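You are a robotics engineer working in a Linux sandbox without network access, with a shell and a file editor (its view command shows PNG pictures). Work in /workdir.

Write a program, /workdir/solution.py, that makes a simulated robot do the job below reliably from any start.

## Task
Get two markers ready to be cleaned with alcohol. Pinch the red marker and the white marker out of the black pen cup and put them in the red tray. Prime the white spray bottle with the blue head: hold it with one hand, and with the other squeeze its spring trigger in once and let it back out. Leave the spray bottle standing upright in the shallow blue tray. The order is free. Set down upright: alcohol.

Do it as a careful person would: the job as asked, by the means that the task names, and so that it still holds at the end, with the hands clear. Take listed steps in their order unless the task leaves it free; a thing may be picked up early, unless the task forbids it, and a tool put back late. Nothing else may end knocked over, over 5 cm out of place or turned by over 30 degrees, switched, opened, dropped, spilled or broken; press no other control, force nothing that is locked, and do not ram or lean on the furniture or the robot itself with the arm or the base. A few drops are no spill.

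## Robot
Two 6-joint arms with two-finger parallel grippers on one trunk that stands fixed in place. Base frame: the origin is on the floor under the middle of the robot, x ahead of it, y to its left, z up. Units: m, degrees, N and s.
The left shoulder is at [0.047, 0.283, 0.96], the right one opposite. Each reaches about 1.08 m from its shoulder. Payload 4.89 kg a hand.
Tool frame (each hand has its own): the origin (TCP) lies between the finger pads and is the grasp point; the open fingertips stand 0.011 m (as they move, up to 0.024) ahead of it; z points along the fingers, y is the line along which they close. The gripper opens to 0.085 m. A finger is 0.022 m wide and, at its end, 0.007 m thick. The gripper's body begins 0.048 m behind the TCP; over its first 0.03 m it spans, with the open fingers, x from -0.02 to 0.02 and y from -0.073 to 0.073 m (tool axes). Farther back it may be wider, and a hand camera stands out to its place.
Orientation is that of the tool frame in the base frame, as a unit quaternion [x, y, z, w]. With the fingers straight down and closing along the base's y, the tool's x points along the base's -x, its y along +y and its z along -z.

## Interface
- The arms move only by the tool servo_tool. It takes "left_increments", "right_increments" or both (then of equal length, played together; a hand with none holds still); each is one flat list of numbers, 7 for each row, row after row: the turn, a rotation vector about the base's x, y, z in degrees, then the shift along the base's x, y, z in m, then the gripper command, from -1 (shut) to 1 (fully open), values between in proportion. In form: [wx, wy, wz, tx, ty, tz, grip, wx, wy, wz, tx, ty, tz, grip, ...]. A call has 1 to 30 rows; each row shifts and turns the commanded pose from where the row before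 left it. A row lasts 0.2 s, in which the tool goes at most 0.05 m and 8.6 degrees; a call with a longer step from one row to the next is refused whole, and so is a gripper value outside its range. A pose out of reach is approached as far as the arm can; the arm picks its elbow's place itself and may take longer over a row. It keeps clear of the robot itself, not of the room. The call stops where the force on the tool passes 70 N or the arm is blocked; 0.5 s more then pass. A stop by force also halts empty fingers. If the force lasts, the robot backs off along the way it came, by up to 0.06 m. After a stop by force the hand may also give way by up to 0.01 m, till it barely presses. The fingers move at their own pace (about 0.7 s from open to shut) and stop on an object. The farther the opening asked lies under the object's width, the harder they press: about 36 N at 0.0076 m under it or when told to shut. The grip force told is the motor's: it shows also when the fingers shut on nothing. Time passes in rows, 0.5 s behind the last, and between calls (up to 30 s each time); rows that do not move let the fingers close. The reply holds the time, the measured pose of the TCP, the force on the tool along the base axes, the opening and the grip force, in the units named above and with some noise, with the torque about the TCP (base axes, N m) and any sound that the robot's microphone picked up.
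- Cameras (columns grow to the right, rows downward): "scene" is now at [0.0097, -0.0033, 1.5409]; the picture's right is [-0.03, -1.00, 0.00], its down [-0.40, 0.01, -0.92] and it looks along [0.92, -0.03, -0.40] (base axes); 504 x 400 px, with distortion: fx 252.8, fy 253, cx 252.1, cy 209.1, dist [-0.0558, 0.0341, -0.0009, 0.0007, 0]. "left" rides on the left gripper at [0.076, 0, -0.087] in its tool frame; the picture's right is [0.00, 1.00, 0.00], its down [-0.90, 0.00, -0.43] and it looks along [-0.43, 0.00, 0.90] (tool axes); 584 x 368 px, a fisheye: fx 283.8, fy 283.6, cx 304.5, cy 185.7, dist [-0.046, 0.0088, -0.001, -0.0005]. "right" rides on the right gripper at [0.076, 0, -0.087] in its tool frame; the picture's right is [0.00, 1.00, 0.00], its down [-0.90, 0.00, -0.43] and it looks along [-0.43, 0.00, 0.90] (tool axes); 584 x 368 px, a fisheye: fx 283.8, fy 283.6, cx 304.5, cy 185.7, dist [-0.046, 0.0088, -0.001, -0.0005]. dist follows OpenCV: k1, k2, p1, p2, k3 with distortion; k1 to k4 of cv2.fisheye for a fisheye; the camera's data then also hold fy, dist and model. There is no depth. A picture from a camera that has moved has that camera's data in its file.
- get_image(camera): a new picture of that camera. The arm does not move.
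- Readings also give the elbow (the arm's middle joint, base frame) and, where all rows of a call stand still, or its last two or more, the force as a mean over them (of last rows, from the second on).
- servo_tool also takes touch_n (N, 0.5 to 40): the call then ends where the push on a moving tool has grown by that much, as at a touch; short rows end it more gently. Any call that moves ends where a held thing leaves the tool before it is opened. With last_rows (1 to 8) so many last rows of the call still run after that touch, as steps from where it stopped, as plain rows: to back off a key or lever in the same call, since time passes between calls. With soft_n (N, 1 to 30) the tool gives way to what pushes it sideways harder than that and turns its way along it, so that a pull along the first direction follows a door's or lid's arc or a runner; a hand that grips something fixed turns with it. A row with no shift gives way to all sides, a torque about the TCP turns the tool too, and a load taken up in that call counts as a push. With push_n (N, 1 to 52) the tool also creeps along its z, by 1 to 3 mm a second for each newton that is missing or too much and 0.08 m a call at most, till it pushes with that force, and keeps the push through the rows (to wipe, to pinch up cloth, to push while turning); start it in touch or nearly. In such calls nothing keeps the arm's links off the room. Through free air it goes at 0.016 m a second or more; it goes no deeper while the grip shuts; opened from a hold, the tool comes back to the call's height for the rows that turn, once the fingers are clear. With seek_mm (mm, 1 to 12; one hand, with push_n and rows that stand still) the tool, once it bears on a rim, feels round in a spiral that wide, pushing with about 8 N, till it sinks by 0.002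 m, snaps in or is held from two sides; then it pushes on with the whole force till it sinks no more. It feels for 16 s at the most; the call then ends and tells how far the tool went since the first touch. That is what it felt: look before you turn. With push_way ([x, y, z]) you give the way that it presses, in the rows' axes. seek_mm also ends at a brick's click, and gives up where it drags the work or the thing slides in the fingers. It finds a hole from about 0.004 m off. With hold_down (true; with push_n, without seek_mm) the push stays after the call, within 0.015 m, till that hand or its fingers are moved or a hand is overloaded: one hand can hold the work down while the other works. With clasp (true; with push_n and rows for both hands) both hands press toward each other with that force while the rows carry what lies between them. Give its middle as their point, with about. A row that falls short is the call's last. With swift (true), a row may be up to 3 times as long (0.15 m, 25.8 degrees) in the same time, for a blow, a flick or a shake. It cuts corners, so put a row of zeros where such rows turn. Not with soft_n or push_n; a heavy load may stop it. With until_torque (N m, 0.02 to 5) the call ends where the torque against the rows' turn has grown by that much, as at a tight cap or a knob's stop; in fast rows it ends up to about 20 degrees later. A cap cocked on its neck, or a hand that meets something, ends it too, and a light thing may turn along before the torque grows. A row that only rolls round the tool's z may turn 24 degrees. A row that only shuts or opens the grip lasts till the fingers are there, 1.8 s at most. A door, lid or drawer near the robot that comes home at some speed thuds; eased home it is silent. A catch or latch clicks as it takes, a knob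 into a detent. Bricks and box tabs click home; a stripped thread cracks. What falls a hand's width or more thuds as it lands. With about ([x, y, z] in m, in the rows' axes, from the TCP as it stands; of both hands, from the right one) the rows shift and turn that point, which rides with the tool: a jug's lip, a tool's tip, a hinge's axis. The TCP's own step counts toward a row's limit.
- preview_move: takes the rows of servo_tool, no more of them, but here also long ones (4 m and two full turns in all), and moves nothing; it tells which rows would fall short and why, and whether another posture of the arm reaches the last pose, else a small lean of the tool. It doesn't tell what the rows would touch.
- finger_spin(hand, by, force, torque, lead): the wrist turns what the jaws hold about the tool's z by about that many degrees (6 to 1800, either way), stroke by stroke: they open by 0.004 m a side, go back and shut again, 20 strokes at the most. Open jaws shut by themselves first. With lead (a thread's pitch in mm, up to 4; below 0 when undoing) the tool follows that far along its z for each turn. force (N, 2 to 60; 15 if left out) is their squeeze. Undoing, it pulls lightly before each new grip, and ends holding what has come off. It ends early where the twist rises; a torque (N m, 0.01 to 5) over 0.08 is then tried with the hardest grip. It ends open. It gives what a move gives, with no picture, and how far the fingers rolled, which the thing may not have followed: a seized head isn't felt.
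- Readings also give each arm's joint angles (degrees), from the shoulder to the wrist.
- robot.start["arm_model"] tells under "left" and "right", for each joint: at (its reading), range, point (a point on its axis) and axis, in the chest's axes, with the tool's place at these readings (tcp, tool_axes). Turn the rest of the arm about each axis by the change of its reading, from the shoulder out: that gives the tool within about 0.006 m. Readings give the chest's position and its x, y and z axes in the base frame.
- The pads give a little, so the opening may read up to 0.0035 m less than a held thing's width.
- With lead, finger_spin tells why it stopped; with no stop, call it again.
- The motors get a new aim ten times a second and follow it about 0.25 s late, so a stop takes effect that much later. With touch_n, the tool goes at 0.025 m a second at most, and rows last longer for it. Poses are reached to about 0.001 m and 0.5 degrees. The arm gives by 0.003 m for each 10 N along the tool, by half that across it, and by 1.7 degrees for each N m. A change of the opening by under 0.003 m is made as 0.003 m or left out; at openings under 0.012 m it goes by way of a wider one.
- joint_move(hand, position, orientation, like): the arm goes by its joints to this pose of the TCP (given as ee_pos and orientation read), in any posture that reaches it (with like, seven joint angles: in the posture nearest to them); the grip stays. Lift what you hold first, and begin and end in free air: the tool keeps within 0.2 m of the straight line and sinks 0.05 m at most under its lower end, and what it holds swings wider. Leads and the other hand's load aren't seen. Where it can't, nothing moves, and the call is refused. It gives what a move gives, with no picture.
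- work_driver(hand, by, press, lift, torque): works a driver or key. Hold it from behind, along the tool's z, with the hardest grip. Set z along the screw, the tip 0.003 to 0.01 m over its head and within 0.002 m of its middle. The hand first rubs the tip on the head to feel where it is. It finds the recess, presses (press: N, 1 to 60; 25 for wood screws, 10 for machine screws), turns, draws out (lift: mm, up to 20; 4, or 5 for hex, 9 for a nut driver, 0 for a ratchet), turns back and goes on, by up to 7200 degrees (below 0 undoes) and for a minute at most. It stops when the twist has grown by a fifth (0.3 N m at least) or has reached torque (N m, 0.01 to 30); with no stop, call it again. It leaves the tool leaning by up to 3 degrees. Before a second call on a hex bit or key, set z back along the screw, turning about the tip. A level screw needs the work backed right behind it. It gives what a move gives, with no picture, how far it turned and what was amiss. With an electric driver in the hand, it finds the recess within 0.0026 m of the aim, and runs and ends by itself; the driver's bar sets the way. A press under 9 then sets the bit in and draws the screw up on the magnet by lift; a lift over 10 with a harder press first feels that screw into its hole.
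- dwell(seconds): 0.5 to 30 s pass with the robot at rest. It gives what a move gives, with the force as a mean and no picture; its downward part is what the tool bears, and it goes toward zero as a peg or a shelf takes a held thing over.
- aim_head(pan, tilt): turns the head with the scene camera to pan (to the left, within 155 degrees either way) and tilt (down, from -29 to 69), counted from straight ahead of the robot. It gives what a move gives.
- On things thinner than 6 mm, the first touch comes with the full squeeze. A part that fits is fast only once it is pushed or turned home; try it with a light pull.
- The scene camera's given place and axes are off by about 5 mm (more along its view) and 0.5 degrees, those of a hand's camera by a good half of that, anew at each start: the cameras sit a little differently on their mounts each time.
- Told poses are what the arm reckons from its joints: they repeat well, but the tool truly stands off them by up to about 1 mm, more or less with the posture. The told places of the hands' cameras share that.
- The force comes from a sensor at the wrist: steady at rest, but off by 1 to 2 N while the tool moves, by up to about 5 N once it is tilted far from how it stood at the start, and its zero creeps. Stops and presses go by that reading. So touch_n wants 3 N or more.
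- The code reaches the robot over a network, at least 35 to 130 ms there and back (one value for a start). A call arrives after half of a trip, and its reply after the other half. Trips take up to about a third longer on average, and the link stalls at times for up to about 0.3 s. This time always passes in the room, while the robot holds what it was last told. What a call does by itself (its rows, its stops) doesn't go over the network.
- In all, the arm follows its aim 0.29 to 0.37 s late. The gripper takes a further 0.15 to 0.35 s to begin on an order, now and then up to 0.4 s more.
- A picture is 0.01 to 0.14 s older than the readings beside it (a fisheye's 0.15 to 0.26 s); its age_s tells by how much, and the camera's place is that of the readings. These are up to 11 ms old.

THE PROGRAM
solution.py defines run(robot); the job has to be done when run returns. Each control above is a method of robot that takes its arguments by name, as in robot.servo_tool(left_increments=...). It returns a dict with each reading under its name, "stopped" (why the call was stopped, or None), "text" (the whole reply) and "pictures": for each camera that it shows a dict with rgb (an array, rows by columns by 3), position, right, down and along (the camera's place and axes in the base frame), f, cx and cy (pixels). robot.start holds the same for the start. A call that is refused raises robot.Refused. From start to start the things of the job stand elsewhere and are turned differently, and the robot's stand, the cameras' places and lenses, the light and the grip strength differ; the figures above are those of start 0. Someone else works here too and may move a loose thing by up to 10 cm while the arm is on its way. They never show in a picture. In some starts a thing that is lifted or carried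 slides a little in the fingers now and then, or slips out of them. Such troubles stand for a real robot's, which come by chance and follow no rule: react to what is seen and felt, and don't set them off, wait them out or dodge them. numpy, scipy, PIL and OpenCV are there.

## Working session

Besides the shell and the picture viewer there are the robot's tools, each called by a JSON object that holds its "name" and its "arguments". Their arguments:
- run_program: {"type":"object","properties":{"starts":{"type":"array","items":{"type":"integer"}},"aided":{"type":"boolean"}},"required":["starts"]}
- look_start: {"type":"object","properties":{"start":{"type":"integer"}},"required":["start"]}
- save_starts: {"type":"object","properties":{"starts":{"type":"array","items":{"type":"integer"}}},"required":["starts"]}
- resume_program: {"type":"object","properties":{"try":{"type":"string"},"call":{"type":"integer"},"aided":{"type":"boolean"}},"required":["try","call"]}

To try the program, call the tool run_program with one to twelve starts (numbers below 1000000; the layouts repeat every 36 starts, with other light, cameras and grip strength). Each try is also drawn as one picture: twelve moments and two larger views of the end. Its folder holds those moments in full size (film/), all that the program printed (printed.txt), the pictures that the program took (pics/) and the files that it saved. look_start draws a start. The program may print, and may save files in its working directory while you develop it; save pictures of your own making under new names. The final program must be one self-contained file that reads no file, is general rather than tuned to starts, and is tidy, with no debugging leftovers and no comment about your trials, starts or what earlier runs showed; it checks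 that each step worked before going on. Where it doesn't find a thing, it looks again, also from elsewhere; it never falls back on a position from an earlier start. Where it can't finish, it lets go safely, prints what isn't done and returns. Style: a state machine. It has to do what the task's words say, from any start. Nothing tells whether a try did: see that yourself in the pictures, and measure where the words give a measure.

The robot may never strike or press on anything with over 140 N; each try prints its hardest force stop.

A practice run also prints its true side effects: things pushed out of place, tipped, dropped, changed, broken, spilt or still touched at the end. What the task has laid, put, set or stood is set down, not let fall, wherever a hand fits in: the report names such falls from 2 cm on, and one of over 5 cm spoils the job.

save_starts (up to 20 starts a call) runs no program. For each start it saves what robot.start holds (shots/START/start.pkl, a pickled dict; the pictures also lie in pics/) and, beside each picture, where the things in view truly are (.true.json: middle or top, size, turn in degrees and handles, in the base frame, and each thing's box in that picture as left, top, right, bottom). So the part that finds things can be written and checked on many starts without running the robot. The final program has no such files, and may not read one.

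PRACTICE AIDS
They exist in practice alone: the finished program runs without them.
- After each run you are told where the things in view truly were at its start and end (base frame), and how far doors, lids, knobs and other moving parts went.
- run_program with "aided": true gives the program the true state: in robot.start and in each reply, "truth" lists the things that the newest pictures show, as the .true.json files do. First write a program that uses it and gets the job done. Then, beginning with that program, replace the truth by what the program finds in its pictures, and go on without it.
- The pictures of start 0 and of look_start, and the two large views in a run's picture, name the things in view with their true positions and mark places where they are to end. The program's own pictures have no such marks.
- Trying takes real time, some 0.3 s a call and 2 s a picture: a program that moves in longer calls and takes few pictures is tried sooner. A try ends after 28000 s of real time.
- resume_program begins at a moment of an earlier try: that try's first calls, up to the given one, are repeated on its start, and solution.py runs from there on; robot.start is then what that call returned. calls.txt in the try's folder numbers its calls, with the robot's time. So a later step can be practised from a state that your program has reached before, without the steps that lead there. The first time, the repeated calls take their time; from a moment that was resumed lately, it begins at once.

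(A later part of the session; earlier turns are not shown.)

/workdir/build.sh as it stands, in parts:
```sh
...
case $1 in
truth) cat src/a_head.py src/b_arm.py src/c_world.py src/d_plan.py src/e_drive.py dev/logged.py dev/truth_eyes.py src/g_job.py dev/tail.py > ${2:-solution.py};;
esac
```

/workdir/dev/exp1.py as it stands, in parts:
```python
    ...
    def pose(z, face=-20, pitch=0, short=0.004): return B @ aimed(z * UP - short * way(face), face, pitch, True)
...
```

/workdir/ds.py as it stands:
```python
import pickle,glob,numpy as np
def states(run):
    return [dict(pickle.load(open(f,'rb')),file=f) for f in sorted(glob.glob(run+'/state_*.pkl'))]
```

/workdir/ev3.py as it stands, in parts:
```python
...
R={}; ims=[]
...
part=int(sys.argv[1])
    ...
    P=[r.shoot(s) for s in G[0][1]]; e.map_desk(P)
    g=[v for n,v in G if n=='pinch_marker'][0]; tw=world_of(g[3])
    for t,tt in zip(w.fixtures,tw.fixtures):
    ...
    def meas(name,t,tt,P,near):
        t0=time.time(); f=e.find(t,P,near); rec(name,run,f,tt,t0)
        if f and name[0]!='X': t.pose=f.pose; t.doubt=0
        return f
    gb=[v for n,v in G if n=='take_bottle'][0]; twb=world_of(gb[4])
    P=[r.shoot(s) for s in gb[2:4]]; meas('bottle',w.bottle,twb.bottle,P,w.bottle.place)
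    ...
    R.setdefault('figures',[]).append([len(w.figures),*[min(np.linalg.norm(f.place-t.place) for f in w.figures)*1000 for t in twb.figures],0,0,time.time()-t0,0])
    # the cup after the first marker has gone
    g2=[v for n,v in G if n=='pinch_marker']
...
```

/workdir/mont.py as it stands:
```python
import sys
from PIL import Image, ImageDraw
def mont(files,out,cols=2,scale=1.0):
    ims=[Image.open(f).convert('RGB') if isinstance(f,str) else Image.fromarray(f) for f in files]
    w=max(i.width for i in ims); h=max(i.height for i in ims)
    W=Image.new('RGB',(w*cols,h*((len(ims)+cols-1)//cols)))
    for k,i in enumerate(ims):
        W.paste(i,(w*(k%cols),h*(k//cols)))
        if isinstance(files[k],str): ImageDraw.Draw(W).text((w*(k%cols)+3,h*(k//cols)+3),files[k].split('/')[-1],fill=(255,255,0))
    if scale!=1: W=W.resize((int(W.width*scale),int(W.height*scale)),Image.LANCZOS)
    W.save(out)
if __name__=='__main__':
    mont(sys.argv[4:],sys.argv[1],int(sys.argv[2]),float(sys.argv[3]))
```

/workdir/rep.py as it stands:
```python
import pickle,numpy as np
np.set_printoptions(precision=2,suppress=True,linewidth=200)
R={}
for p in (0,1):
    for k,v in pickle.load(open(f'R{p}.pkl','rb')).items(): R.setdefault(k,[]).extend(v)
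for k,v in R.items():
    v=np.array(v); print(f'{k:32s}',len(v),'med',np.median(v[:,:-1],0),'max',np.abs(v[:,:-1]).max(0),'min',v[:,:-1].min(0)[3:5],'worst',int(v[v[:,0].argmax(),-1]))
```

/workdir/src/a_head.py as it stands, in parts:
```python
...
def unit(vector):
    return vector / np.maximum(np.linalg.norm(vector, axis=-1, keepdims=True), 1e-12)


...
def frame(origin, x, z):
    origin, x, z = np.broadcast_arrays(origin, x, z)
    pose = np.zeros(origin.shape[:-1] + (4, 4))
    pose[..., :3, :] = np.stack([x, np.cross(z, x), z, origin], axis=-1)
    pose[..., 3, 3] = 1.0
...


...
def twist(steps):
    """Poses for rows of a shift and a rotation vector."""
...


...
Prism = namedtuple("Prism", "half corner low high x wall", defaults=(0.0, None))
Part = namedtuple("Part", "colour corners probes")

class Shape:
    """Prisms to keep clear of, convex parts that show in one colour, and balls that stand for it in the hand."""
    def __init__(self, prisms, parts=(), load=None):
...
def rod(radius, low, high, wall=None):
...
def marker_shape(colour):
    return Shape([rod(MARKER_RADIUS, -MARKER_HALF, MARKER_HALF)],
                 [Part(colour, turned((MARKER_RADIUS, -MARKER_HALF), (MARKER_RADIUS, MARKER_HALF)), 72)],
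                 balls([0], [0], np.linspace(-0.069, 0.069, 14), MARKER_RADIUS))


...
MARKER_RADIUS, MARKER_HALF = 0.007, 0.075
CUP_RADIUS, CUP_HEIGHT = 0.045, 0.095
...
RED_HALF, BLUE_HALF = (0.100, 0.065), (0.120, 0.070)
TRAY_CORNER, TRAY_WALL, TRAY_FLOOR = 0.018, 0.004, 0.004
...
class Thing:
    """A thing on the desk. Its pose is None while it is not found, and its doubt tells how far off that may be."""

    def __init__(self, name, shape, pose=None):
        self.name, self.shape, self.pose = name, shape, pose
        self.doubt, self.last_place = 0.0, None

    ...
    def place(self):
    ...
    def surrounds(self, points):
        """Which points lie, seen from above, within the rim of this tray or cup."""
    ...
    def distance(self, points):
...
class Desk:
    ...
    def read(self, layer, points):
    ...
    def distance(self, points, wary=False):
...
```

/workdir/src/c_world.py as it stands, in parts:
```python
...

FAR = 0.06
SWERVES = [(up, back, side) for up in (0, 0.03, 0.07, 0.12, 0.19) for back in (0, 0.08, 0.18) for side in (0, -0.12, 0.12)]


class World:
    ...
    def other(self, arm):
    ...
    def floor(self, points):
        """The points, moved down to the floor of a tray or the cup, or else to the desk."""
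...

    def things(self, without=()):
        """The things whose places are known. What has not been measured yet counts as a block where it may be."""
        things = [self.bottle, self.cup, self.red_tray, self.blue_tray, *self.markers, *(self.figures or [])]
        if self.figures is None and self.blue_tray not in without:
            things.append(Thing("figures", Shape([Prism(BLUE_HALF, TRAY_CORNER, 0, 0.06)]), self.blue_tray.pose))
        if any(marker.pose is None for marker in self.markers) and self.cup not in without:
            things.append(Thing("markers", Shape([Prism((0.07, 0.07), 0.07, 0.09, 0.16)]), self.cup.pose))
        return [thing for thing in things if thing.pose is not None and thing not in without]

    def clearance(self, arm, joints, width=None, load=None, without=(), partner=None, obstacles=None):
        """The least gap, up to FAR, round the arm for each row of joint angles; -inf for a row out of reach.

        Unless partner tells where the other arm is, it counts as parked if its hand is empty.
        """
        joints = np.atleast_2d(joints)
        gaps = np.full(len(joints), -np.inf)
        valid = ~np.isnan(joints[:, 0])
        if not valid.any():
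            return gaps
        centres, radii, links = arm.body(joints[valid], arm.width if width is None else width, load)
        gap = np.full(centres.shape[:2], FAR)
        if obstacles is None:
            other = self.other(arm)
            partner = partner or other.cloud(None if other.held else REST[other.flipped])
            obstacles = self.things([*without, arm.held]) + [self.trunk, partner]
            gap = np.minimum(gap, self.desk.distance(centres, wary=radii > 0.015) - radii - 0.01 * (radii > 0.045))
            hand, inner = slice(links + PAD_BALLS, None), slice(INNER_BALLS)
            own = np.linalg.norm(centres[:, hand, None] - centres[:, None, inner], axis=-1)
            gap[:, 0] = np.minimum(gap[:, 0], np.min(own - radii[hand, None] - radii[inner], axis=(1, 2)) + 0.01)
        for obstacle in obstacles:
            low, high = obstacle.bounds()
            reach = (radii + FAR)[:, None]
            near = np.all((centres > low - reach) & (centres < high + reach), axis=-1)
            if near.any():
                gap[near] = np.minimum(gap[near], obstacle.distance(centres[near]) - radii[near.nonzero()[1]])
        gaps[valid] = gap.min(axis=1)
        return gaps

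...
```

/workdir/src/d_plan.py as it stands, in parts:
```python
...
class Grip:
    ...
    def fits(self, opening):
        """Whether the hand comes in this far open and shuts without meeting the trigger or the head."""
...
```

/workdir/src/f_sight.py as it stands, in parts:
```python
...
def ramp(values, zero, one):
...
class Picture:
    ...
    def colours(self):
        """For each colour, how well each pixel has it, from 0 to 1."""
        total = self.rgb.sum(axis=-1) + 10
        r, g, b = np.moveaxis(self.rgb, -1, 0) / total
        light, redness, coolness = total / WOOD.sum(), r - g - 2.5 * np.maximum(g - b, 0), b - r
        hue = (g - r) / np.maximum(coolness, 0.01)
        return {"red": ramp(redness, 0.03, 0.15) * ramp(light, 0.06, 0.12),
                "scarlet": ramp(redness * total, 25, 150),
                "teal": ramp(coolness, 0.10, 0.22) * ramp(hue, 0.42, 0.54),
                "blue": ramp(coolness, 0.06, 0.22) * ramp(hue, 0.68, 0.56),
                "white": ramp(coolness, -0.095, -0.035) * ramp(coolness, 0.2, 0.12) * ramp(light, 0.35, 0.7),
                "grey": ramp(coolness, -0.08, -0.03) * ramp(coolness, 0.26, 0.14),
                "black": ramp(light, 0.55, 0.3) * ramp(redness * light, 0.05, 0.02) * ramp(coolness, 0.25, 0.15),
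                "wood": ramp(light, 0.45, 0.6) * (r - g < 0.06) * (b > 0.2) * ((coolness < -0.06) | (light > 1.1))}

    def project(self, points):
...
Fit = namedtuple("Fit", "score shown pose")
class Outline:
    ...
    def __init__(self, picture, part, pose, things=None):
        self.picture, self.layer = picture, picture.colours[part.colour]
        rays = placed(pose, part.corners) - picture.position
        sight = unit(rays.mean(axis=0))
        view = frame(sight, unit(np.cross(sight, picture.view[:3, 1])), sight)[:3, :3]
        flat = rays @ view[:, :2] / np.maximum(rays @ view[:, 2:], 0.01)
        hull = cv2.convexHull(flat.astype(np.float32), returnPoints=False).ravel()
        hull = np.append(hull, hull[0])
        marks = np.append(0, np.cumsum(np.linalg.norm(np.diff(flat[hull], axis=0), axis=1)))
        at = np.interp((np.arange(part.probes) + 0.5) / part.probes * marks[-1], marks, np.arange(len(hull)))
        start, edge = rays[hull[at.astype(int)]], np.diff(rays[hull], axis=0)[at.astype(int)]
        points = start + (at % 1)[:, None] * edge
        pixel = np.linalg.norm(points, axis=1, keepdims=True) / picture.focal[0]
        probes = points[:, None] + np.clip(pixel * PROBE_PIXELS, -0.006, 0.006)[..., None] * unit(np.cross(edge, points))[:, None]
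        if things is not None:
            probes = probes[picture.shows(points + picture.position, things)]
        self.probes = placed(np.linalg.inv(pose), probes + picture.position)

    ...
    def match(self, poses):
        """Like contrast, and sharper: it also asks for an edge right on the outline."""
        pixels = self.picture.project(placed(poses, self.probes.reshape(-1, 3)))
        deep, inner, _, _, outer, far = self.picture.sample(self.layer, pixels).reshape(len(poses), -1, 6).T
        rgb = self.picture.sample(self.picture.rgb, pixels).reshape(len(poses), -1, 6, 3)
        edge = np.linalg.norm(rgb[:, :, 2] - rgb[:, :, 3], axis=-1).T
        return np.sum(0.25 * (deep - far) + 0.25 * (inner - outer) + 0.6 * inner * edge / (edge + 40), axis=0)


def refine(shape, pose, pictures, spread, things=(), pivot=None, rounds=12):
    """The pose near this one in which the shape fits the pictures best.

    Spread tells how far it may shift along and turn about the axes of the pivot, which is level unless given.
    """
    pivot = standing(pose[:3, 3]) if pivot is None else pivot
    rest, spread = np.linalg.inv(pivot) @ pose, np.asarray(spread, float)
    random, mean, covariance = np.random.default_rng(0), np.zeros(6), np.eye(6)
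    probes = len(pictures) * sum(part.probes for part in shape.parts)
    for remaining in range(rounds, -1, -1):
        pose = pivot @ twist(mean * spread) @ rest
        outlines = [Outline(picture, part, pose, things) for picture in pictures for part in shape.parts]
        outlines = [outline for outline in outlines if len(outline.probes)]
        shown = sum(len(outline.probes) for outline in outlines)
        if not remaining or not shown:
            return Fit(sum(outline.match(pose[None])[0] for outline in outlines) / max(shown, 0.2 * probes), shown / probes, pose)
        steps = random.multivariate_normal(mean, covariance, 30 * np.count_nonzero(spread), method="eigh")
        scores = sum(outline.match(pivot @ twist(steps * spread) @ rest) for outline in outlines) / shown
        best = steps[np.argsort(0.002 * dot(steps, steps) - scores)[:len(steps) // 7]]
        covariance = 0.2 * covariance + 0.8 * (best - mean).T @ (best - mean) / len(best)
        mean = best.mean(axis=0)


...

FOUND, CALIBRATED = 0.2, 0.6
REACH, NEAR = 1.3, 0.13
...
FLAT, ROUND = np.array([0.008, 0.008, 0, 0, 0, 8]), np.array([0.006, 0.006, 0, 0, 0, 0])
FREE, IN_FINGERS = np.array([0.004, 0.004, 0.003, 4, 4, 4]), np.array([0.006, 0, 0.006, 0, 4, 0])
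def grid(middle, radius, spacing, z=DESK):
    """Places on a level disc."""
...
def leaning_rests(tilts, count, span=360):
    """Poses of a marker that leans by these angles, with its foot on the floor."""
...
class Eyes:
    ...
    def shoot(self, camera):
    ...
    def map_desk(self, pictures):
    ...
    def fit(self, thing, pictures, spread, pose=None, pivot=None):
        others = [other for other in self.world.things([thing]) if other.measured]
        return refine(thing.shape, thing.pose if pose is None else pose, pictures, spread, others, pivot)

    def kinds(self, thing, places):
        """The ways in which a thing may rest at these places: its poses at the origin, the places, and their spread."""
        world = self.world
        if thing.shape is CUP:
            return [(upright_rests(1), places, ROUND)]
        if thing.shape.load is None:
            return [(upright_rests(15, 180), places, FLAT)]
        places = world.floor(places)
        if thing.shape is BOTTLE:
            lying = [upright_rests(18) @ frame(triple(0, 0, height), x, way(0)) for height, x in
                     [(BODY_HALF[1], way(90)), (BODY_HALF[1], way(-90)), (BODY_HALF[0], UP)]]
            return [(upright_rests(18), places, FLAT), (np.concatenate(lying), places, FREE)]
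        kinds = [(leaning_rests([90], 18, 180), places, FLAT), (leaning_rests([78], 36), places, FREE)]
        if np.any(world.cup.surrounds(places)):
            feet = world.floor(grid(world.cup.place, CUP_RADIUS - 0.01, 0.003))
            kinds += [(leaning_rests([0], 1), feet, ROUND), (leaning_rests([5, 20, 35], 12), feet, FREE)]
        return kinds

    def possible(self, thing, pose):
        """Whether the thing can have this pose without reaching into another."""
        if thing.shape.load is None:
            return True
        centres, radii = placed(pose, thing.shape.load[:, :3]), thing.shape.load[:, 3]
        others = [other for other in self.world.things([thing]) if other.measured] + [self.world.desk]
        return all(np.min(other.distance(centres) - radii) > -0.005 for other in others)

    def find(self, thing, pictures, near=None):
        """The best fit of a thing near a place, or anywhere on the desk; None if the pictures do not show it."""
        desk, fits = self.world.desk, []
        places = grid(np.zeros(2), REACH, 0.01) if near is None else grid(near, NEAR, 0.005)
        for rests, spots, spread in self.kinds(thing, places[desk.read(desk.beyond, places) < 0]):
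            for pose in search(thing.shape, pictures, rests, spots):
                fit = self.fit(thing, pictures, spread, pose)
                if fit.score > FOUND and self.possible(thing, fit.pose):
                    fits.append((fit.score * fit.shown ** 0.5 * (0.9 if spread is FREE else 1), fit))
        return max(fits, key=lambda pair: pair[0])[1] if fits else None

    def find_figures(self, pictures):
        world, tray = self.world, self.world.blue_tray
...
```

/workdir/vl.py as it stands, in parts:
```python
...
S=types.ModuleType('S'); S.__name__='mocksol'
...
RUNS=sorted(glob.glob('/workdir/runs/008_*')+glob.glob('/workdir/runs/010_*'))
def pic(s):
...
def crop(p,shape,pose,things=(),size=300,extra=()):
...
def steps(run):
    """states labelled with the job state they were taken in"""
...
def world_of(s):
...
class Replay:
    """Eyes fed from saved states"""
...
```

```bash
cd /workdir && python3 - <<'EOF'
p='src/c_world.py'; s=open(p).read()
old=s[s.index('    def things(self, without=()):'):s.index('    def clearance(')]
new='''    def things(self, without=()):
        """The things whose places are known. Markers and figures that are not found yet count as blocks."""
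        things = [*self.fixtures, *self.markers, *(self.figures or [])]
        if self.figures is None and self.blue_tray not in without:
            things.append(Thing("figures", FIGURE_BLOCK, self.blue_tray.pose, self.blue_tray.doubt + 0.005))
        if any(marker.pose is None for marker in self.markers) and self.cup not in without:
            things.append(Thing("markers", MARKER_BLOCK, self.cup.pose, self.cup.doubt + 0.005))
        return [thing for thing in things if thing.pose is not None and thing not in without]

    def measured(self, without):
        return [thing for thing in self.things([without]) if thing.measured]

'''
s=s.replace(old,new)
s=s.replace('''FAR = 0.06
''','''FAR = 0.06
FIGURE_BLOCK, MARKER_BLOCK = Shape([Prism(BLUE_HALF, TRAY_CORNER, 0, 0.055)]), Shape([rod(0.06, 0.09, 0.155)])
''')
open(p,'w').write(s)
p='src/a_head.py'; s=open(p).read()
s=s.replace('''    def __init__(self, name, shape, pose=None):
        self.name, self.shape, self.pose = name, shape, pose
        self.doubt, self.last_place = 0.0, None''','''    def __init__(self, name, shape, pose=None, doubt=0.0):
        self.name, self.shape, self.pose, self.doubt = name, shape, pose, doubt
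        self.last_place = None''')
open(p,'w').write(s)
p='src/f_sight.py'; s=open(p).read()
s=s.replace('''        others = [other for other in self.world.things([thing]) if other.measured]
        return refine(thing.shape, thing.pose if pose is None else pose, pictures, spread, others, pivot)''','''        return refine(thing.shape, thing.pose if pose is None else pose, pictures, spread, self.world.measured(thing), pivot)''')
s=s.replace('''        others = [other for other in self.world.things([thing]) if other.measured] + [self.world.desk]
        return all(np.min(other.distance(centres) - radii) > -0.005 for other in others)''','''        return all(np.min(other.distance(centres) - radii) > -0.005 for other in [*self.world.measured(thing), self.world.desk])''')
open(p,'w').write(s)
EOF
cat > pr.py <<'EOF'
from vl import *
import cProfile,pstats
run=RUNS[0]; G=steps(run); r=Replay(); w=r.w; e=r.e
P=[r.shoot(s) for s in G[0][1]]; e.map_desk(P)
for t in w.fixtures[1:]: t.pose=e.find(t,P).pose; t.doubt=.03
pr=cProfile.Profile(); pr.enable()
w.bottle.pose=e.find(w.bottle,P).pose
gb=[v for n,v in G if n=='take_bottle'][0]; P=[r.shoot(s) for s in gb[2:4]]
e.find(w.bottle,P,w.bottle.place)
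pr.disable(); pstats.Stats(pr).sort_stats('cumtime').print_stats(22)
EOF
OMP_NUM_THREADS=1 python3 pr.py | cut -c1-150 | tail -30
```

```text
         5876577 function calls in 15.182 seconds

   Ordered by: cumulative time
   List reduced from 260 to 22 due to restriction <22>

   ncalls  tottime  percall  cumtime  percall filename:lineno(function)
        2    0.001    0.001   14.957    7.478 S:1114(find)
     1774    0.028    0.000   12.519    0.007 {built-in method builtins.sum}
        4    0.148    0.037    9.123    2.281 S:989(search)
    10467    0.047    0.000    8.264    0.001 S:1001(<genexpr>)
    11002    1.143    0.000    7.369    0.001 S:933(__init__)
       17    0.047    0.003    6.001    0.353 S:966(refine)
       16    0.000    0.000    5.813    0.363 S:1086(fit)
    12954    3.392    0.000    4.082    0.000 S:884(project)
     1776    0.066    0.000    3.999    0.002 S:983(<genexpr>)
     1698    0.232    0.000    3.632    0.002 S:957(match)
     9304    0.226    0.000    2.646    0.000 S:951(contrast)
    15157    0.184    0.000    1.767    0.000 S:50(frame)
    33214    1.080    0.000    1.179    0.000 S:81(placed)
    12988    0.017    0.000    0.837    0.000 S:901(sample)
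    12988    0.809    0.000    0.809    0.000 {remap}
    36334    0.231    0.000    0.599    0.000 S:28(unit)
     1664    0.148    0.000    0.512    0.000 S:906(shows)
    92334    0.490    0.000    0.490    0.000 {method 'reduce' of 'numpy.ufunc' objects}
```

```bash
cd /workdir && python3 - <<'EOF'
p='src/f_sight.py'; s=open(p).read()
s=s.replace('''        kinds = [(leaning_rests([90], 18, 180), places, FLAT), (leaning_rests([78], 36), places, FREE)]
        if np.any(world.cup.surrounds(places)):
            feet = world.floor(grid(world.cup.place, CUP_RADIUS - 0.01, 0.003))
            kinds += [(leaning_rests([0], 1), feet, ROUND), (leaning_rests([5, 20, 35], 12), feet, FREE)]
        return kinds
''','''        kinds = [(leaning_rests([90], 18, 180), places, FLAT), (leaning_rests([78], 24), places, FREE)]
        if np.any(world.cup.surrounds(places)):
            feet = world.floor(grid(world.cup.place, CUP_RADIUS - 0.01, 0.003))
            kinds[:0] = [(leaning_rests([0], 1), feet, ROUND), (leaning_rests([5, 20, 35], 12), feet, FREE)]
        return kinds
''')
s=s.replace('''                    fits.append((fit.score * fit.shown ** 0.5 * (0.9 if spread is FREE else 1), fit))
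''','''                    fits.append((fit.score * fit.shown ** 0.5 * (0.9 if spread is FREE else 1), fit))
            if any(fit.score > SURE for _, fit in fits):
                break
''')
s=s.replace("FOUND, CALIBRATED = 0.2, 0.6","FOUND, SURE, CALIBRATED = 0.2, 0.42, 0.6")
open(p,'w').write(s)
EOF
export OMP_NUM_THREADS=1; time (python3 ev3.py 0 & python3 ev3.py 1; wait); python3 rep.py
```

```text
survey spray bottle              23 med [24.78  0.   11.73  0.57  1.    1.75] max [58.89  0.   44.1   0.67  1.    4.26] min [0.37 0.57] worst 3
survey red tray                  23 med [11.37  0.   10.12  0.66  0.71  0.55] max [21.11  0.   20.18  0.87  1.    1.26] min [0.54 0.57] worst 38
survey pen cup                   23 med [10.05  0.   10.05  0.77  1.    0.23] max [23.01  0.   23.01  0.86  1.    0.65] min [0.59 1.  ] worst 38
survey blue tray                 23 med [14.62  0.   11.52  0.52  0.73  0.47] max [24.63  0.   23.99  0.81  1.    1.21] min [0.39 0.5 ] worst 55
bottle                           23 med [3.75 0.   2.06 0.49 1.   1.02] max [9.21 0.   4.99 0.59 1.   3.51] min [0.33 0.78] worst 38
red tray                         23 med [2.14 0.   1.52 0.83 1.   0.27] max [4.42 0.   3.56 0.87 1.   1.02] min [0.71 0.88] worst 48
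X empty tray white marker NONE   23 med [0. 0. 0. 0. 0. 0.] max [0 0 0 0 0 0] min [0 0] worst 0
X empty tray red marker NONE     21 med [0. 0. 0. 0. 0. 0.] max [0 0 0 0 0 0] min [0 0] worst 0
cup                              23 med [0.92 0.   0.92 0.58 1.   0.22] max [7.12 0.   2.14 0.65 1.   0.87] min [0.47 0.89] worst 48
white marker                     23 med [1.   0.   1.   0.7  0.66 0.16] max [2.61 0.   2.61 0.76 0.81 0.8 ] min [0.54 0.65] worst 55
red marker                       23 med [1.13 0.   1.13 0.35 0.62 1.71] max [32.93  2.55 16.3   0.4   0.81  4.53] min [0.24 0.46] worst 48
blue tray                        23 med [2.11 0.   1.59 0.79 0.92 0.62] max [5.21 0.   3.65 0.86 0.98 2.1 ] min [0.61 0.79] worst 40
figures                          23 med [2.   1.17 1.68 0.   0.   0.48] max [3.   3.72 2.86 0.   0.   1.56] min [0. 0.] worst 0
X gone white marker NONE         20 med [0. 0. 0. 0. 0. 0.] max [0 0 0 0 0 0] min [0 0] worst 0
2nd red marker                   23 med [1.05 0.   1.05 0.39 0.76 1.74] max [5.63 3.   4.57 0.44 0.89 2.94] min [0.32 0.65] worst 57
X gone white marker              3 med [257.57  52.66 268.08   0.23   0.62   1.58] max [258.08  53.91 268.4    0.45   0.63   1.84] min [0.22 0.49] worst 49
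X empty tray red marker          2 med [350.16 -72.   291.54   0.23   0.42   0.6 ] max [390.04  72.   330.11   0.23   0.44   0.63] min [0.23 0.39] worst 57
real	2m59.418s
user	4m12.438s
sys	0m1.882s
```

```bash
cd /workdir && cat > ev4.py <<'EOF'
from vl import *
import mont,sys
ims=[]
def setup(run):
    G=steps(run); r=Replay(); w=r.w; e=r.e
    P=[r.shoot(s) for s in G[0][1]]; e.map_desk(P)
    g=[v for n,v in G if n=='pinch_marker']; gb=[v for n,v in G if n=='take_bottle'][0]
    tw=world_of(g[0][3]); twb=world_of(gb[4])
    for t,tt in zip(w.fixtures,tw.fixtures): t.pose=tt.pose
    for s in gb[2:4]: r.shoot(s)
    return G,r,w,e,g,gb,tw,twb
def show(P,t,f,w,tt=None):
    for p in P: ims.append(crop(p,t.shape,f.pose,w.measured(t),extra=[(t.shape,tt.pose,(0,0,255))] if tt else []))
    print(t.name,f.score,f.shown,f.pose[:3,3],f.pose[:3,2])
for run in RUNS:
    n=int(run.split('start')[1])
    if len(steps(run))<4: continue
    G,r,w,e,g,gb,tw,twb=setup(run)
    if n==48:
        P=[r.shoot(s) for s in g[0][1:3]]; w.cup.pose=e.find(w.cup,P,w.cup.place).pose; w.markers[0].pose=e.find(w.markers[0],P,w.cup.place).pose
        show(P,w.markers[1],e.find(w.markers[1],P,w.cup.place),w,tw.markers[1]); print(e.fit(w.markers[1],P,S.ROUND,tw.markers[1].pose)[:2])
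    if n==57:
        P=[r.shoot(s) for s in g[0][:1]]; w.red_tray.pose=e.find(w.red_tray,P,w.red_tray.place).pose; f=e.find(w.markers[1],P,w.red_tray.place)
        if f: show(P+P,w.markers[1],f,w)
    if n==38:
        P=[r.shoot(s) for s in gb[2:4]]; show(P,w.bottle,e.find(w.bottle,P,w.bottle.place),w,twb.bottle)
    if n in (49,54):
        P=[r.shoot(s) for s in g[1][:2]]; f=e.find(w.markers[0],P,w.cup.place)
        if f: show(P,w.markers[0],f,w)
    P=[r.shoot(s) for s in gb[:2]]; e.find_figures(P)
    if len(w.figures)>2: 
        for fg in w.figures: print(n,e.fit(fg,P,S.ROUND)[:2])
        show(P,w.figures[2],e.fit(w.figures[2],P,S.ROUND),w)
mont.mont(ims,'v/a.png',4,1.0)
EOF
OMP_NUM_THREADS=1 python3 ev4.py
```

```text
spray bottle 0.46095234 0.7980769230769231 [0.9  0.03 1.05] [0. 0. 1.]
red marker 0.39778662 0.7430555555555556 [ 0.68 -0.41  1.13] [-0.12 -0.18  0.98]
(np.float32(0.35525545), 0.6388888888888888)
48 (np.float32(0.59792596), 0.7875)
48 (np.float32(0.47709608), 0.5375)
48 (np.float32(0.3118658), 0.4)
figure 0.3118658 0.4 [ 0.5  -0.72  1.05] [0. 0. 1.]
white marker 0.22754596 0.6875 [0.89 0.07 1.12] [ 0.5  -0.12  0.86]
white marker 0.30836698 0.3888888888888889 [0.76 0.26 1.06] [-0.25  0.97  0.  ]
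red marker 0.22247942 0.3611111111111111 [0.84 0.45 1.06] [0.12 0.99 0.  ]
```

View /workdir/v/a.png

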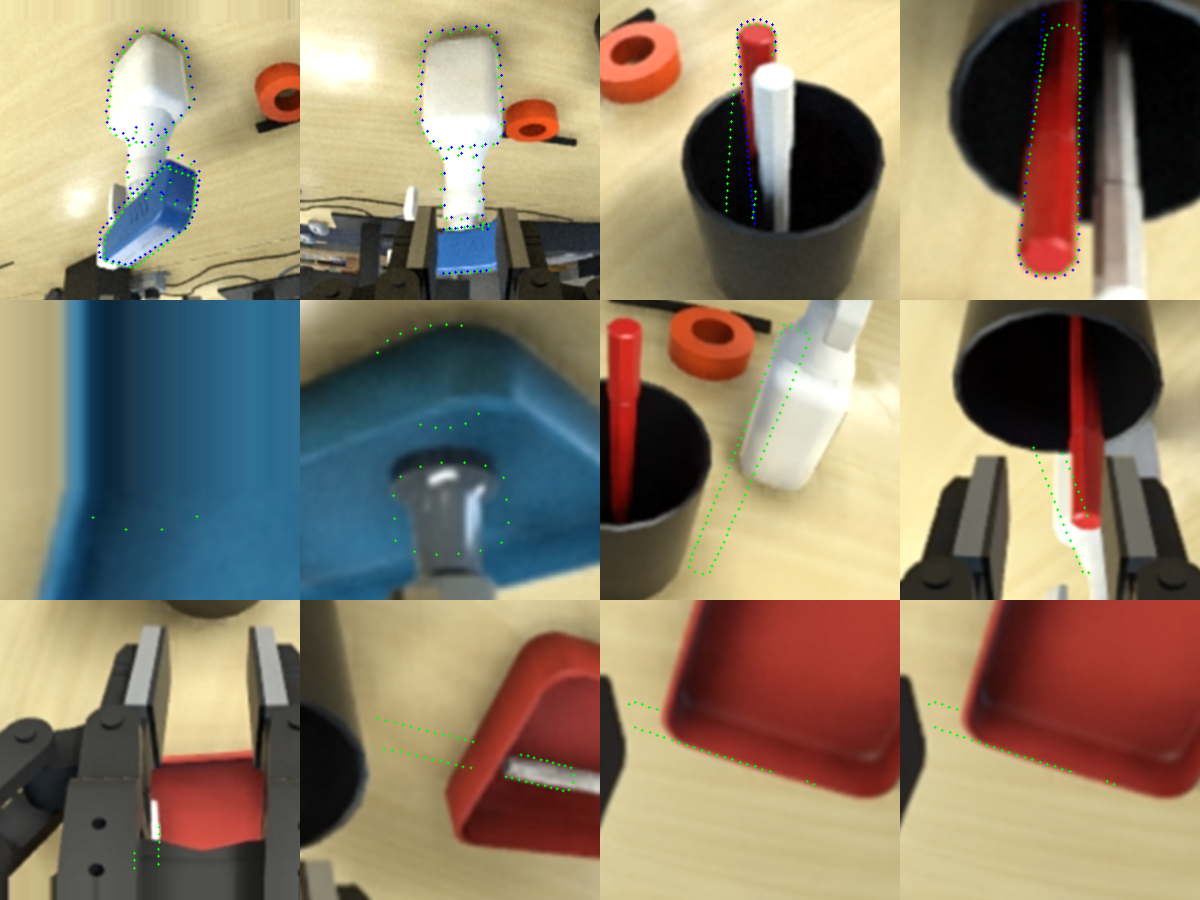

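```bash
cd /workdir && cat > ev5.py <<'EOF'
from vl import *
import mont,sys
ims=[]
for run in [RUNS[i] for i in (0,3,7,12,18,22)]:
    G=steps(run); g=[v for n,v in G if n=='lay_marker']; gp=[v for n,v in G if n=='pinch_marker']
    for s in (g[-1][-1],gp[-1][0]):
        p=pic(s); w=world_of(s); m=w.markers[1]
        uv=p.project(m.place[None])[0]
        total=p.rgb.sum(-1)+10; r,gg,b=np.moveaxis(p.rgb,-1,0)/total; red=r-gg-2.5*np.maximum(gg-b,0)
        for L in (p.rgb,np.dstack([p.colours['scarlet']*255]*3),np.dstack([S.ramp(red,0.0,0.7)*255]*3)):
            ims.append(cv2.getRectSubPix(np.clip(L,0,255).astype(np.uint8),(260,200),tuple(uv.tolist())))
mont.mont(ims,'v/a.png',6,0.9)
EOF
OMP_NUM_THREADS=1 python3 ev5.py
```

```text
(no output)
```

View /workdir/v/a.png

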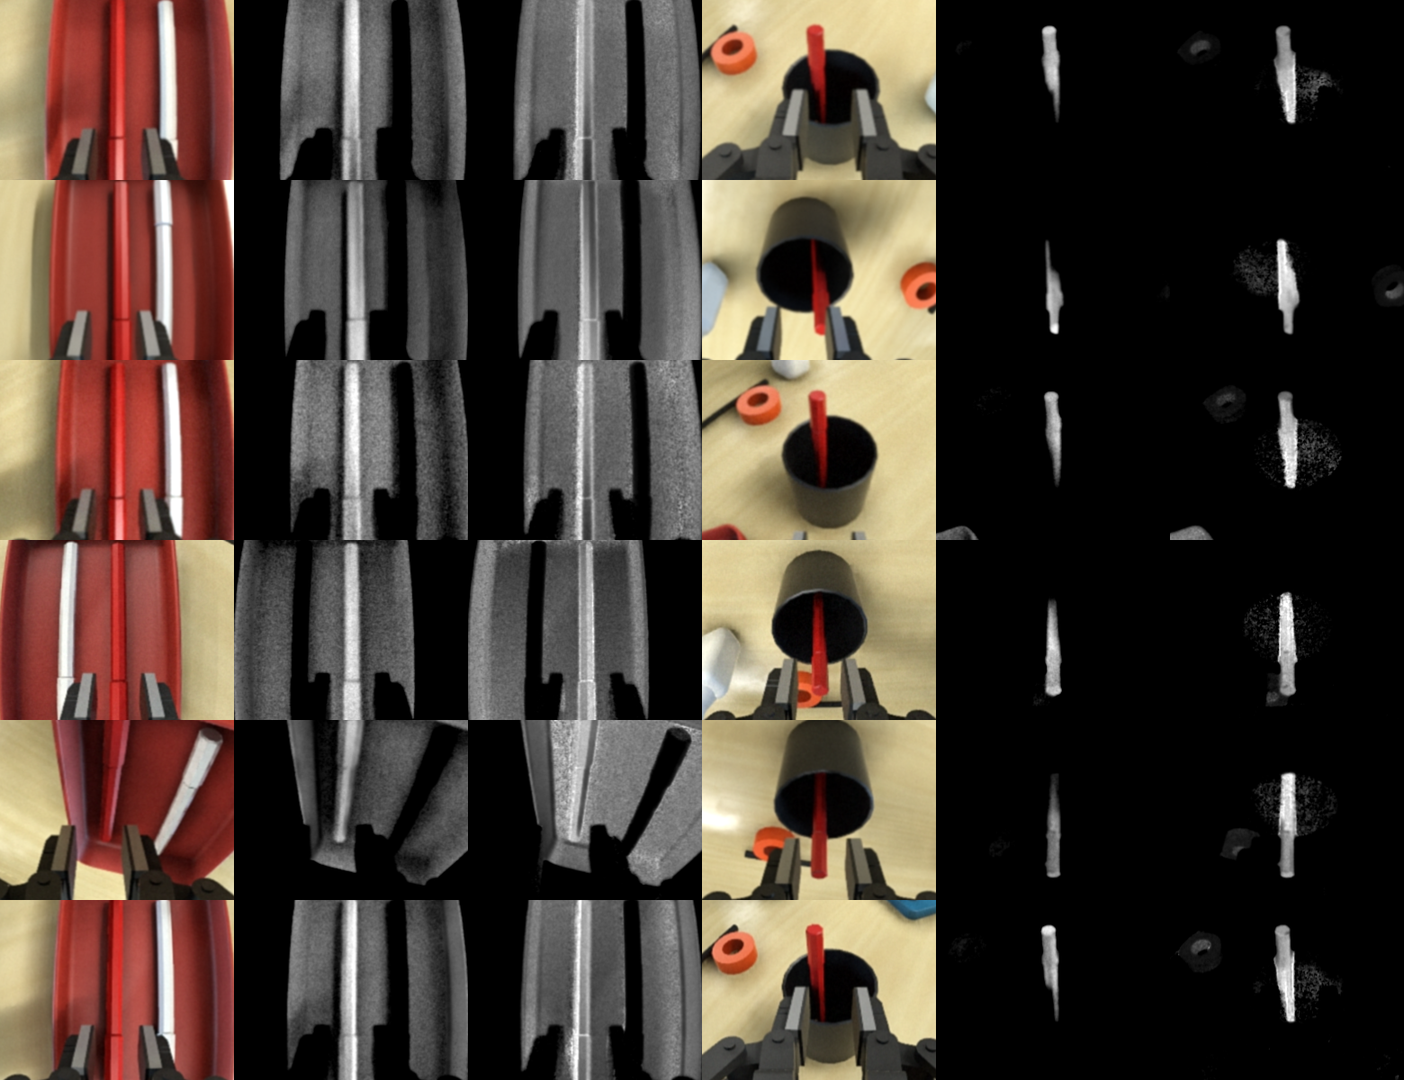

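```bash
cd /workdir && python3 - <<'EOF'
p='src/f_sight.py'; s=open(p).read()
s=s.replace('''        hue = (g - r) / np.maximum(coolness, 0.01)
''','''        hue, glow = (g - r) / np.maximum(coolness, 0.01), np.maximum(redness * total - 20, 0)
        brightest = cv2.blur(cv2.dilate(cv2.blur(glow, (3, 3)), np.ones((17, 17))), (5, 5))
''')
s=s.replace('''"scarlet": ramp(redness * total, 25, 150),''','''"scarlet": ramp(glow / np.maximum(brightest, 45), 0.15, 0.9),''')
s=s.replace('''        """Like contrast, and sharper: it also asks for an edge right on the outline."""''','''        """For each probe and pose, how well the colour ends there, in an edge right on the outline."""''')
s=s.replace('''        return np.sum(0.25 * (deep - far) + 0.25 * (inner - outer) + 0.6 * inner * edge / (edge + 40), axis=0)
''','''        return 0.25 * (deep - far) + 0.25 * (inner - outer) + 0.6 * inner * edge / (edge + 40)

    def support(self, pose):
        """The match of all probes if they were like those of the weaker side, so that a lone edge counts for nothing."""
        matches, outward = self.match(pose[None])[:, 0], self.probes[:, -1] - self.probes[:, 0]
        side = outward @ np.linalg.eigh(outward.T @ outward)[1][:, -1] > 0
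        return len(matches) * min(matches[half].sum() / max(half.sum(), 4) for half in (side, ~side))
''')
s=s.replace('''            return Fit(sum(outline.match(pose[None])[0] for outline in outlines) / max(shown, 0.2 * probes), shown / probes, pose)''','''            return Fit(sum(outline.support(pose) for outline in outlines) / max(shown, 0.2 * probes), shown / probes, pose)''')
s=s.replace('''        scores = sum(outline.match(pivot @ twist(steps * spread) @ rest) for outline in outlines) / shown''','''        poses = pivot @ twist(steps * spread) @ rest
        scores = sum(outline.match(poses).sum(axis=0) for outline in outlines) / shown''')
s=s.replace("(0.9 if spread is FREE else 1)","(0.8 if spread is FREE else 1)")
s=s.replace("> -0.005 for other in","> -0.004 for other in")
s=s.replace("FOUND, SURE, CALIBRATED = 0.2, 0.42, 0.6","FOUND, SURE, CALIBRATED = 0.1, 0.36, 0.6")
open(p,'w').write(s)
p='src/a_head.py'; s=open(p).read()
s=s.replace("np.linspace(-0.069, 0.069, 14)","np.linspace(-0.069, 0.069, 24)")
open(p,'w').write(s)
p='ev3.py'; s=open(p).read()
s=s.replace('''    # the cup after''','''    R.setdefault('figure scores',[]).append([len(w.figures),0,0,*[e.fit(f,P,S.ROUND).score for f in w.figures[:2]],e.fit(w.figures[2],P,S.ROUND).score if len(w.figures)>2 else 0,0])
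    for gl in [v for n,v in G if n=='lay_marker']:
        name=[a['held'] for a in gl[0]['arms'].values() if a['held']][0]; i=int(name[0]=='r'); tl=world_of(gl[-1]); tm=tl.markers[i]
        c=min((t['centre'] for t in gl[-1]['seen']['marker pen']),key=lambda c:np.linalg.norm(c-tm.place)); ax=S.unit(tm.pose[:3,2]*[1,1,0]); tm.pose=S.frame(np.array(c),S.UP,ax)
        old=w.markers[i].pose; meas('laid '+name,w.markers[i],tm,[r.shoot(gl[-1])],w.red_tray.place); w.markers[i].pose=old
    # the cup after''')
open(p,'w').write(s)
EOF
export OMP_NUM_THREADS=1; time (python3 ev3.py 0 & python3 ev3.py 1; wait); python3 rep.py
```

```text
survey spray bottle              23 med [24.78  0.   11.73  0.57  1.    1.75] max [58.89  0.   44.1   0.67  1.    4.26] min [0.37 0.57] worst 3
survey red tray                  23 med [11.37  0.   10.12  0.66  0.71  0.55] max [21.11  0.   20.18  0.87  1.    1.26] min [0.54 0.57] worst 38
survey pen cup                   23 med [10.05  0.   10.05  0.77  1.    0.23] max [23.01  0.   23.01  0.86  1.    0.65] min [0.59 1.  ] worst 38
survey blue tray                 23 med [14.62  0.   11.52  0.52  0.73  0.47] max [24.63  0.   23.99  0.81  1.    1.21] min [0.39 0.5 ] worst 55
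bottle                           23 med [3.75 0.   2.06 0.49 1.   1.02] max [9.21 0.   4.99 0.59 1.   3.51] min [0.33 0.78] worst 38
red tray                         23 med [2.14 0.   1.52 0.83 1.   0.27] max [4.42 0.   3.56 0.87 1.   1.02] min [0.71 0.88] worst 48
X empty tray white marker NONE   23 med [0. 0. 0. 0. 0. 0.] max [0 0 0 0 0 0] min [0 0] worst 0
X empty tray red marker NONE     21 med [0. 0. 0. 0. 0. 0.] max [0 0 0 0 0 0] min [0 0] worst 0
cup                              23 med [0.92 0.   0.92 0.58 1.   0.22] max [7.12 0.   2.14 0.65 1.   0.87] min [0.47 0.89] worst 48
white marker                     23 med [1.   0.   1.   0.7  0.66 0.16] max [2.61 0.   2.61 0.76 0.81 0.8 ] min [0.54 0.65] worst 55
red marker                       23 med [1.13 0.   1.13 0.35 0.62 1.71] max [32.93  2.55 16.3   0.4   0.81  4.53] min [0.24 0.46] worst 48
blue tray                        23 med [2.11 0.   1.59 0.79 0.92 0.62] max [5.21 0.   3.65 0.86 0.98 2.1 ] min [0.61 0.79] worst 40
figures                          23 med [2.   1.17 1.68 0.   0.   0.48] max [3.   3.72 2.86 0.   0.   1.56] min [0. 0.] worst 0
X gone white marker NONE         20 med [0. 0. 0. 0. 0. 0.] max [0 0 0 0 0 0] min [0 0] worst 0
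2nd red marker                   23 med [1.05 0.   1.05 0.39 0.76 1.74] max [5.63 3.   4.57 0.44 0.89 2.94] min [0.32 0.65] worst 57
X gone white marker              3 med [257.57  52.66 268.08   0.23   0.62   1.58] max [258.08  53.91 268.4    0.45   0.63   1.84] min [0.22 0.49] worst 49
X empty tray red marker          2 med [350.16 -72.   291.54   0.23   0.42   0.6 ] max [390.04  72.   330.11   0.23   0.44   0.63] min [0.23 0.39] worst 57Traceback (most recent call last):
  File "/workdir/ev3.py", line 17, in <module>
    t.pose=f.pose; t.doubt=0.03
           ^^^^^^
AttributeError: 'NoneType' object has no attribute 'pose'
Traceback (most recent call last):
  File "/workdir/ev3.py", line 17, in <module>
    t.pose=f.pose; t.doubt=0.03
           ^^^^^^
AttributeError: 'NoneType' object has no attribute 'pose'

real	1m32.334s
user	2m11.648s
sys	0m0.920s
```

```bash
cd /workdir && python3 - <<'EOF'
p='src/f_sight.py'; s=open(p).read()
s=s.replace("min(matches[half].sum() / max(half.sum(), 4) for half in (side, ~side))","min((matches[half].sum() + 1.5 * matches.mean()) / (half.sum() + 2.5) for half in (side, ~side))")
open(p,'w').write(s)
EOF
rm R0.pkl R1.pkl; export OMP_NUM_THREADS=1; time (python3 ev3.py 0 & python3 ev3.py 1; wait); python3 rep.py
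```

```text
Traceback (most recent call last):
  File "/workdir/ev3.py", line 17, in <module>
    t.pose=f.pose; t.doubt=0.03
           ^^^^^^
AttributeError: 'NoneType' object has no attribute 'pose'

real	2m21.319s
user	3m1.500s
sys	0m1.044s
Traceback (most recent call last):
  File "/workdir/rep.py", line 5, in <module>
    for k,v in pickle.load(open(f'R{p}.pkl','rb')).items(): R.setdefault(k,[]).extend(v)
                           ~~~~^^^^^^^^^^^^^^^^^^
FileNotFoundError: [Errno 2] No such file or directory: 'R0.pkl'
```

```bash
cd /workdir && cat > ev6.py <<'EOF'
from vl import *
import mont,sys
ims=[]
for run in RUNS:
    G=steps(run)
    if len(G)<4: continue
    r=Replay(); w=r.w; e=r.e
    P=[r.shoot(s) for s in G[0][1]]; e.map_desk(P)
    tw=world_of(G[1][1][0]); out=[]
    for t,tt in zip(w.fixtures,tw.fixtures):
        f=e.fit(t,P,S.FLAT,tt.pose); out.append(f'{f.score:.2f}/{f.shown:.2f}')
        if f.score<0.3:
            for p in P: ims.append(crop(p,t.shape,f.pose))
    print(run[14:],out)
mont.mont(ims[:24],'v/a.png',6,0.7)
EOF
OMP_NUM_THREADS=1 python3 ev6.py
```

```text
008_start0 ['0.48/1.00', '0.37/0.56', '0.51/1.00', '0.45/0.73']
008_start10 ['0.48/1.00', '0.55/1.00', '0.79/1.00', '0.52/1.00']
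008_start13 ['0.39/1.00', '0.76/0.82', '0.80/1.00', '0.69/1.00']
008_start14 ['0.50/1.00', '0.36/0.68', '0.69/1.00', '0.23/0.88']
008_start15 ['0.58/1.00', '0.75/1.00', '0.81/1.00', '0.39/0.69']
008_start16 ['0.41/1.00', '0.51/0.60', '0.50/1.00', '0.41/0.63']
008_start3 ['0.36/1.00', '0.72/0.57', '0.66/1.00', '0.35/0.50']
008_start5 ['0.33/1.00', '0.34/0.70', '0.64/1.00', '0.16/0.73']
008_start6 ['0.41/1.00', '0.63/1.00', '0.47/1.00', '0.55/0.77']
008_start7 ['0.52/1.00', '0.35/0.98', '0.76/1.00', '0.37/0.69']
008_start8 ['0.41/1.00', '0.41/0.89', '0.45/1.00', '0.04/0.80']
008_start9 ['0.48/1.00', '0.30/0.59', '0.73/1.00', '0.14/0.74']
010_start38 ['0.55/1.00', '0.81/0.71', '0.67/1.00', '0.62/0.70']
010_start40 ['0.41/1.00', '0.55/1.00', '0.55/1.00', '0.33/1.00']
010_start45 ['0.48/1.00', '0.38/0.64', '0.63/1.00', '0.14/0.61']
010_start46 ['0.34/0.57', '0.41/0.95', '0.40/1.00', '0.19/0.74']
010_start47 ['0.45/1.00', '0.49/0.75', '0.73/1.00', '0.47/0.64']
010_start48 ['0.43/1.00', '0.33/0.71', '0.71/1.00', '0.32/0.84']
010_start49 ['0.29/1.00', '0.49/1.00', '0.59/1.00', '0.63/1.00']
010_start54 ['0.49/1.00', '0.61/0.84', '0.81/1.00', '0.68/0.73']
010_start55 ['0.57/1.00', '0.58/0.71', '0.76/1.00', '0.27/0.70']
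010_start56 ['0.48/1.00', '0.59/0.63', '0.58/1.00', '0.68/0.62']
010_start57 ['0.53/1.00', '0.72/0.70', '0.79/1.00', '0.31/0.72']
```

View /workdir/v/a.png

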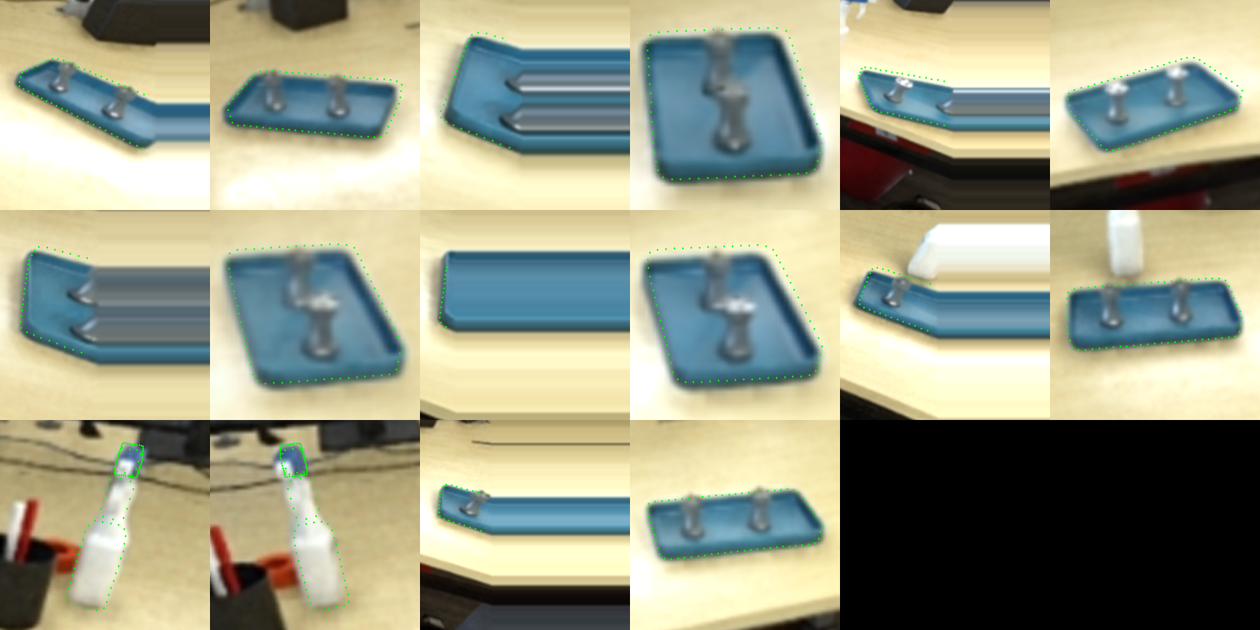

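```bash
cd /workdir && python3 - <<'EOF'
p='src/f_sight.py'; s=open(p).read()
old=s[s.index('    def support(self, pose):'):s.index('def refine(')]
new='''    def support(self, pose):
        """The sum of the matches. Of a thin part only the weaker side counts, since any lone edge matches the other."""
        matches, outward = self.match(pose[None])[:, 0], self.probes[:, -1] - self.probes[:, 0]
        if not self.thin:
            return matches.sum()
        side = outward @ np.linalg.eigh(outward.T @ outward)[1][:, -1] > 0
        return len(matches) * min((matches[half].sum() + matches.mean()) / (half.sum() + 2) for half in (side, ~side))


'''
s=s.replace(old,new)
s=s.replace("self.picture, self.layer = picture, picture.colours[part.colour]","self.picture, self.layer, self.thin = picture, picture.colours[part.colour], part.thin")
s=s.replace("FOUND, SURE, CALIBRATED = 0.1, 0.36, 0.6","FOUND, SURE, CALIBRATED = 0.12, 0.4, 0.6")
open(p,'w').write(s)
p='src/a_head.py'; s=open(p).read()
s=s.replace('Part = namedtuple("Part", "colour corners probes")','Part = namedtuple("Part", "colour corners probes thin", defaults=(False,))')
s=s.replace("(MARKER_RADIUS, MARKER_HALF)), 72)]","(MARKER_RADIUS, MARKER_HALF)), 72, thin=True)]")
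open(p,'w').write(s)
EOF
rm -f R0.pkl R1.pkl; export OMP_NUM_THREADS=1; time (python3 ev3.py 0 & python3 ev3.py 1; wait); python3 rep.py
```

```text
survey spray bottle              23 med [24.78  0.   11.73  0.57  1.    1.53] max [58.89  0.   44.1   0.67  1.    3.38] min [0.37 0.57] worst 3
survey red tray                  23 med [11.37  0.   10.12  0.66  0.71  0.47] max [21.11  0.   20.18  0.87  1.    1.01] min [0.54 0.57] worst 38
survey pen cup                   23 med [10.05  0.   10.05  0.77  1.    0.22] max [23.01  0.   23.01  0.86  1.    0.48] min [0.59 1.  ] worst 38
survey blue tray                 23 med [14.62  0.   11.52  0.52  0.73  0.41] max [24.63  0.   23.99  0.81  1.    0.96] min [0.39 0.5 ] worst 55
bottle                           23 med [3.75 0.   2.06 0.49 1.   0.78] max [9.21 0.   4.99 0.59 1.   2.46] min [0.33 0.78] worst 38
red tray                         23 med [2.14 0.   1.52 0.83 1.   0.25] max [4.42 0.   3.56 0.87 1.   0.36] min [0.71 0.88] worst 48
X empty tray white marker NONE   23 med [0. 0. 0. 0. 0. 0.] max [0 0 0 0 0 0] min [0 0] worst 0
X empty tray red marker NONE     22 med [0. 0. 0. 0. 0. 0.] max [0 0 0 0 0 0] min [0 0] worst 0
cup                              23 med [0.92 0.   0.92 0.58 1.   0.21] max [7.12 0.   2.14 0.65 1.   0.29] min [0.47 0.89] worst 48
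white marker                     23 med [1.   0.   1.   0.58 0.66 0.13] max [48.01  3.39 22.28  0.67  0.84  0.78] min [0.48 0.65] worst 48
red marker                       23 med [1.32 0.   1.32 0.41 0.62 0.18] max [176.82  56.56 123.15   0.49   0.81   1.93] min [0.23 0.35] worst 48
blue tray                        23 med [2.11 0.   1.59 0.79 0.92 0.54] max [5.21 0.   3.65 0.86 0.98 0.88] min [0.61 0.79] worst 40
figures                          23 med [2.   1.17 1.68 0.   0.   0.44] max [4.   3.72 2.86 0.   0.   0.57] min [0. 0.] worst 0
figure scores                    23 med [2.   0.   0.   0.49 0.45 0.  ] max [4.   0.   0.   0.59 0.53 0.29] min [0.39 0.34] worst 0
laid white marker                23 med [2.09 0.   1.83 0.8  1.   0.27] max [21.05  0.   20.99  0.9   1.    0.65] min [0.23 0.71] worst 40
laid red marker                  19 med [40.11  0.   30.11  0.31  0.72  0.63] max [102.81  16.54 116.93   0.46   1.     1.46] min [0.15 0.11] worst 0
X gone white marker NONE         21 med [0. 0. 0. 0. 0. 0.] max [0 0 0 0 0 0] min [0 0] worst 0
2nd red marker                   23 med [1.16 0.   1.16 0.37 0.76 1.44] max [24.3   0.   24.3   0.46  0.89  2.13] min [0.27 0.66] worst 54
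X gone white marker              2 med [257.94  53.35 268.19   0.13   0.63   1.51] max [258.2   54.15 268.42   0.14   0.63   1.59] min [0.13 0.62] worst 49
laid red marker NONE             4 med [0. 0. 0. 0. 0. 0.] max [0 0 0 0 0 0] min [0 0] worst 38
X empty tray red marker          1 med [362.83 -72.   309.21   0.17   0.12   0.53] max [362.83  72.   309.21   0.17   0.12   0.53] min [0.17 0.12] worst 56
real	2m12.077s
user	3m57.608s
sys	0m1.465s
```

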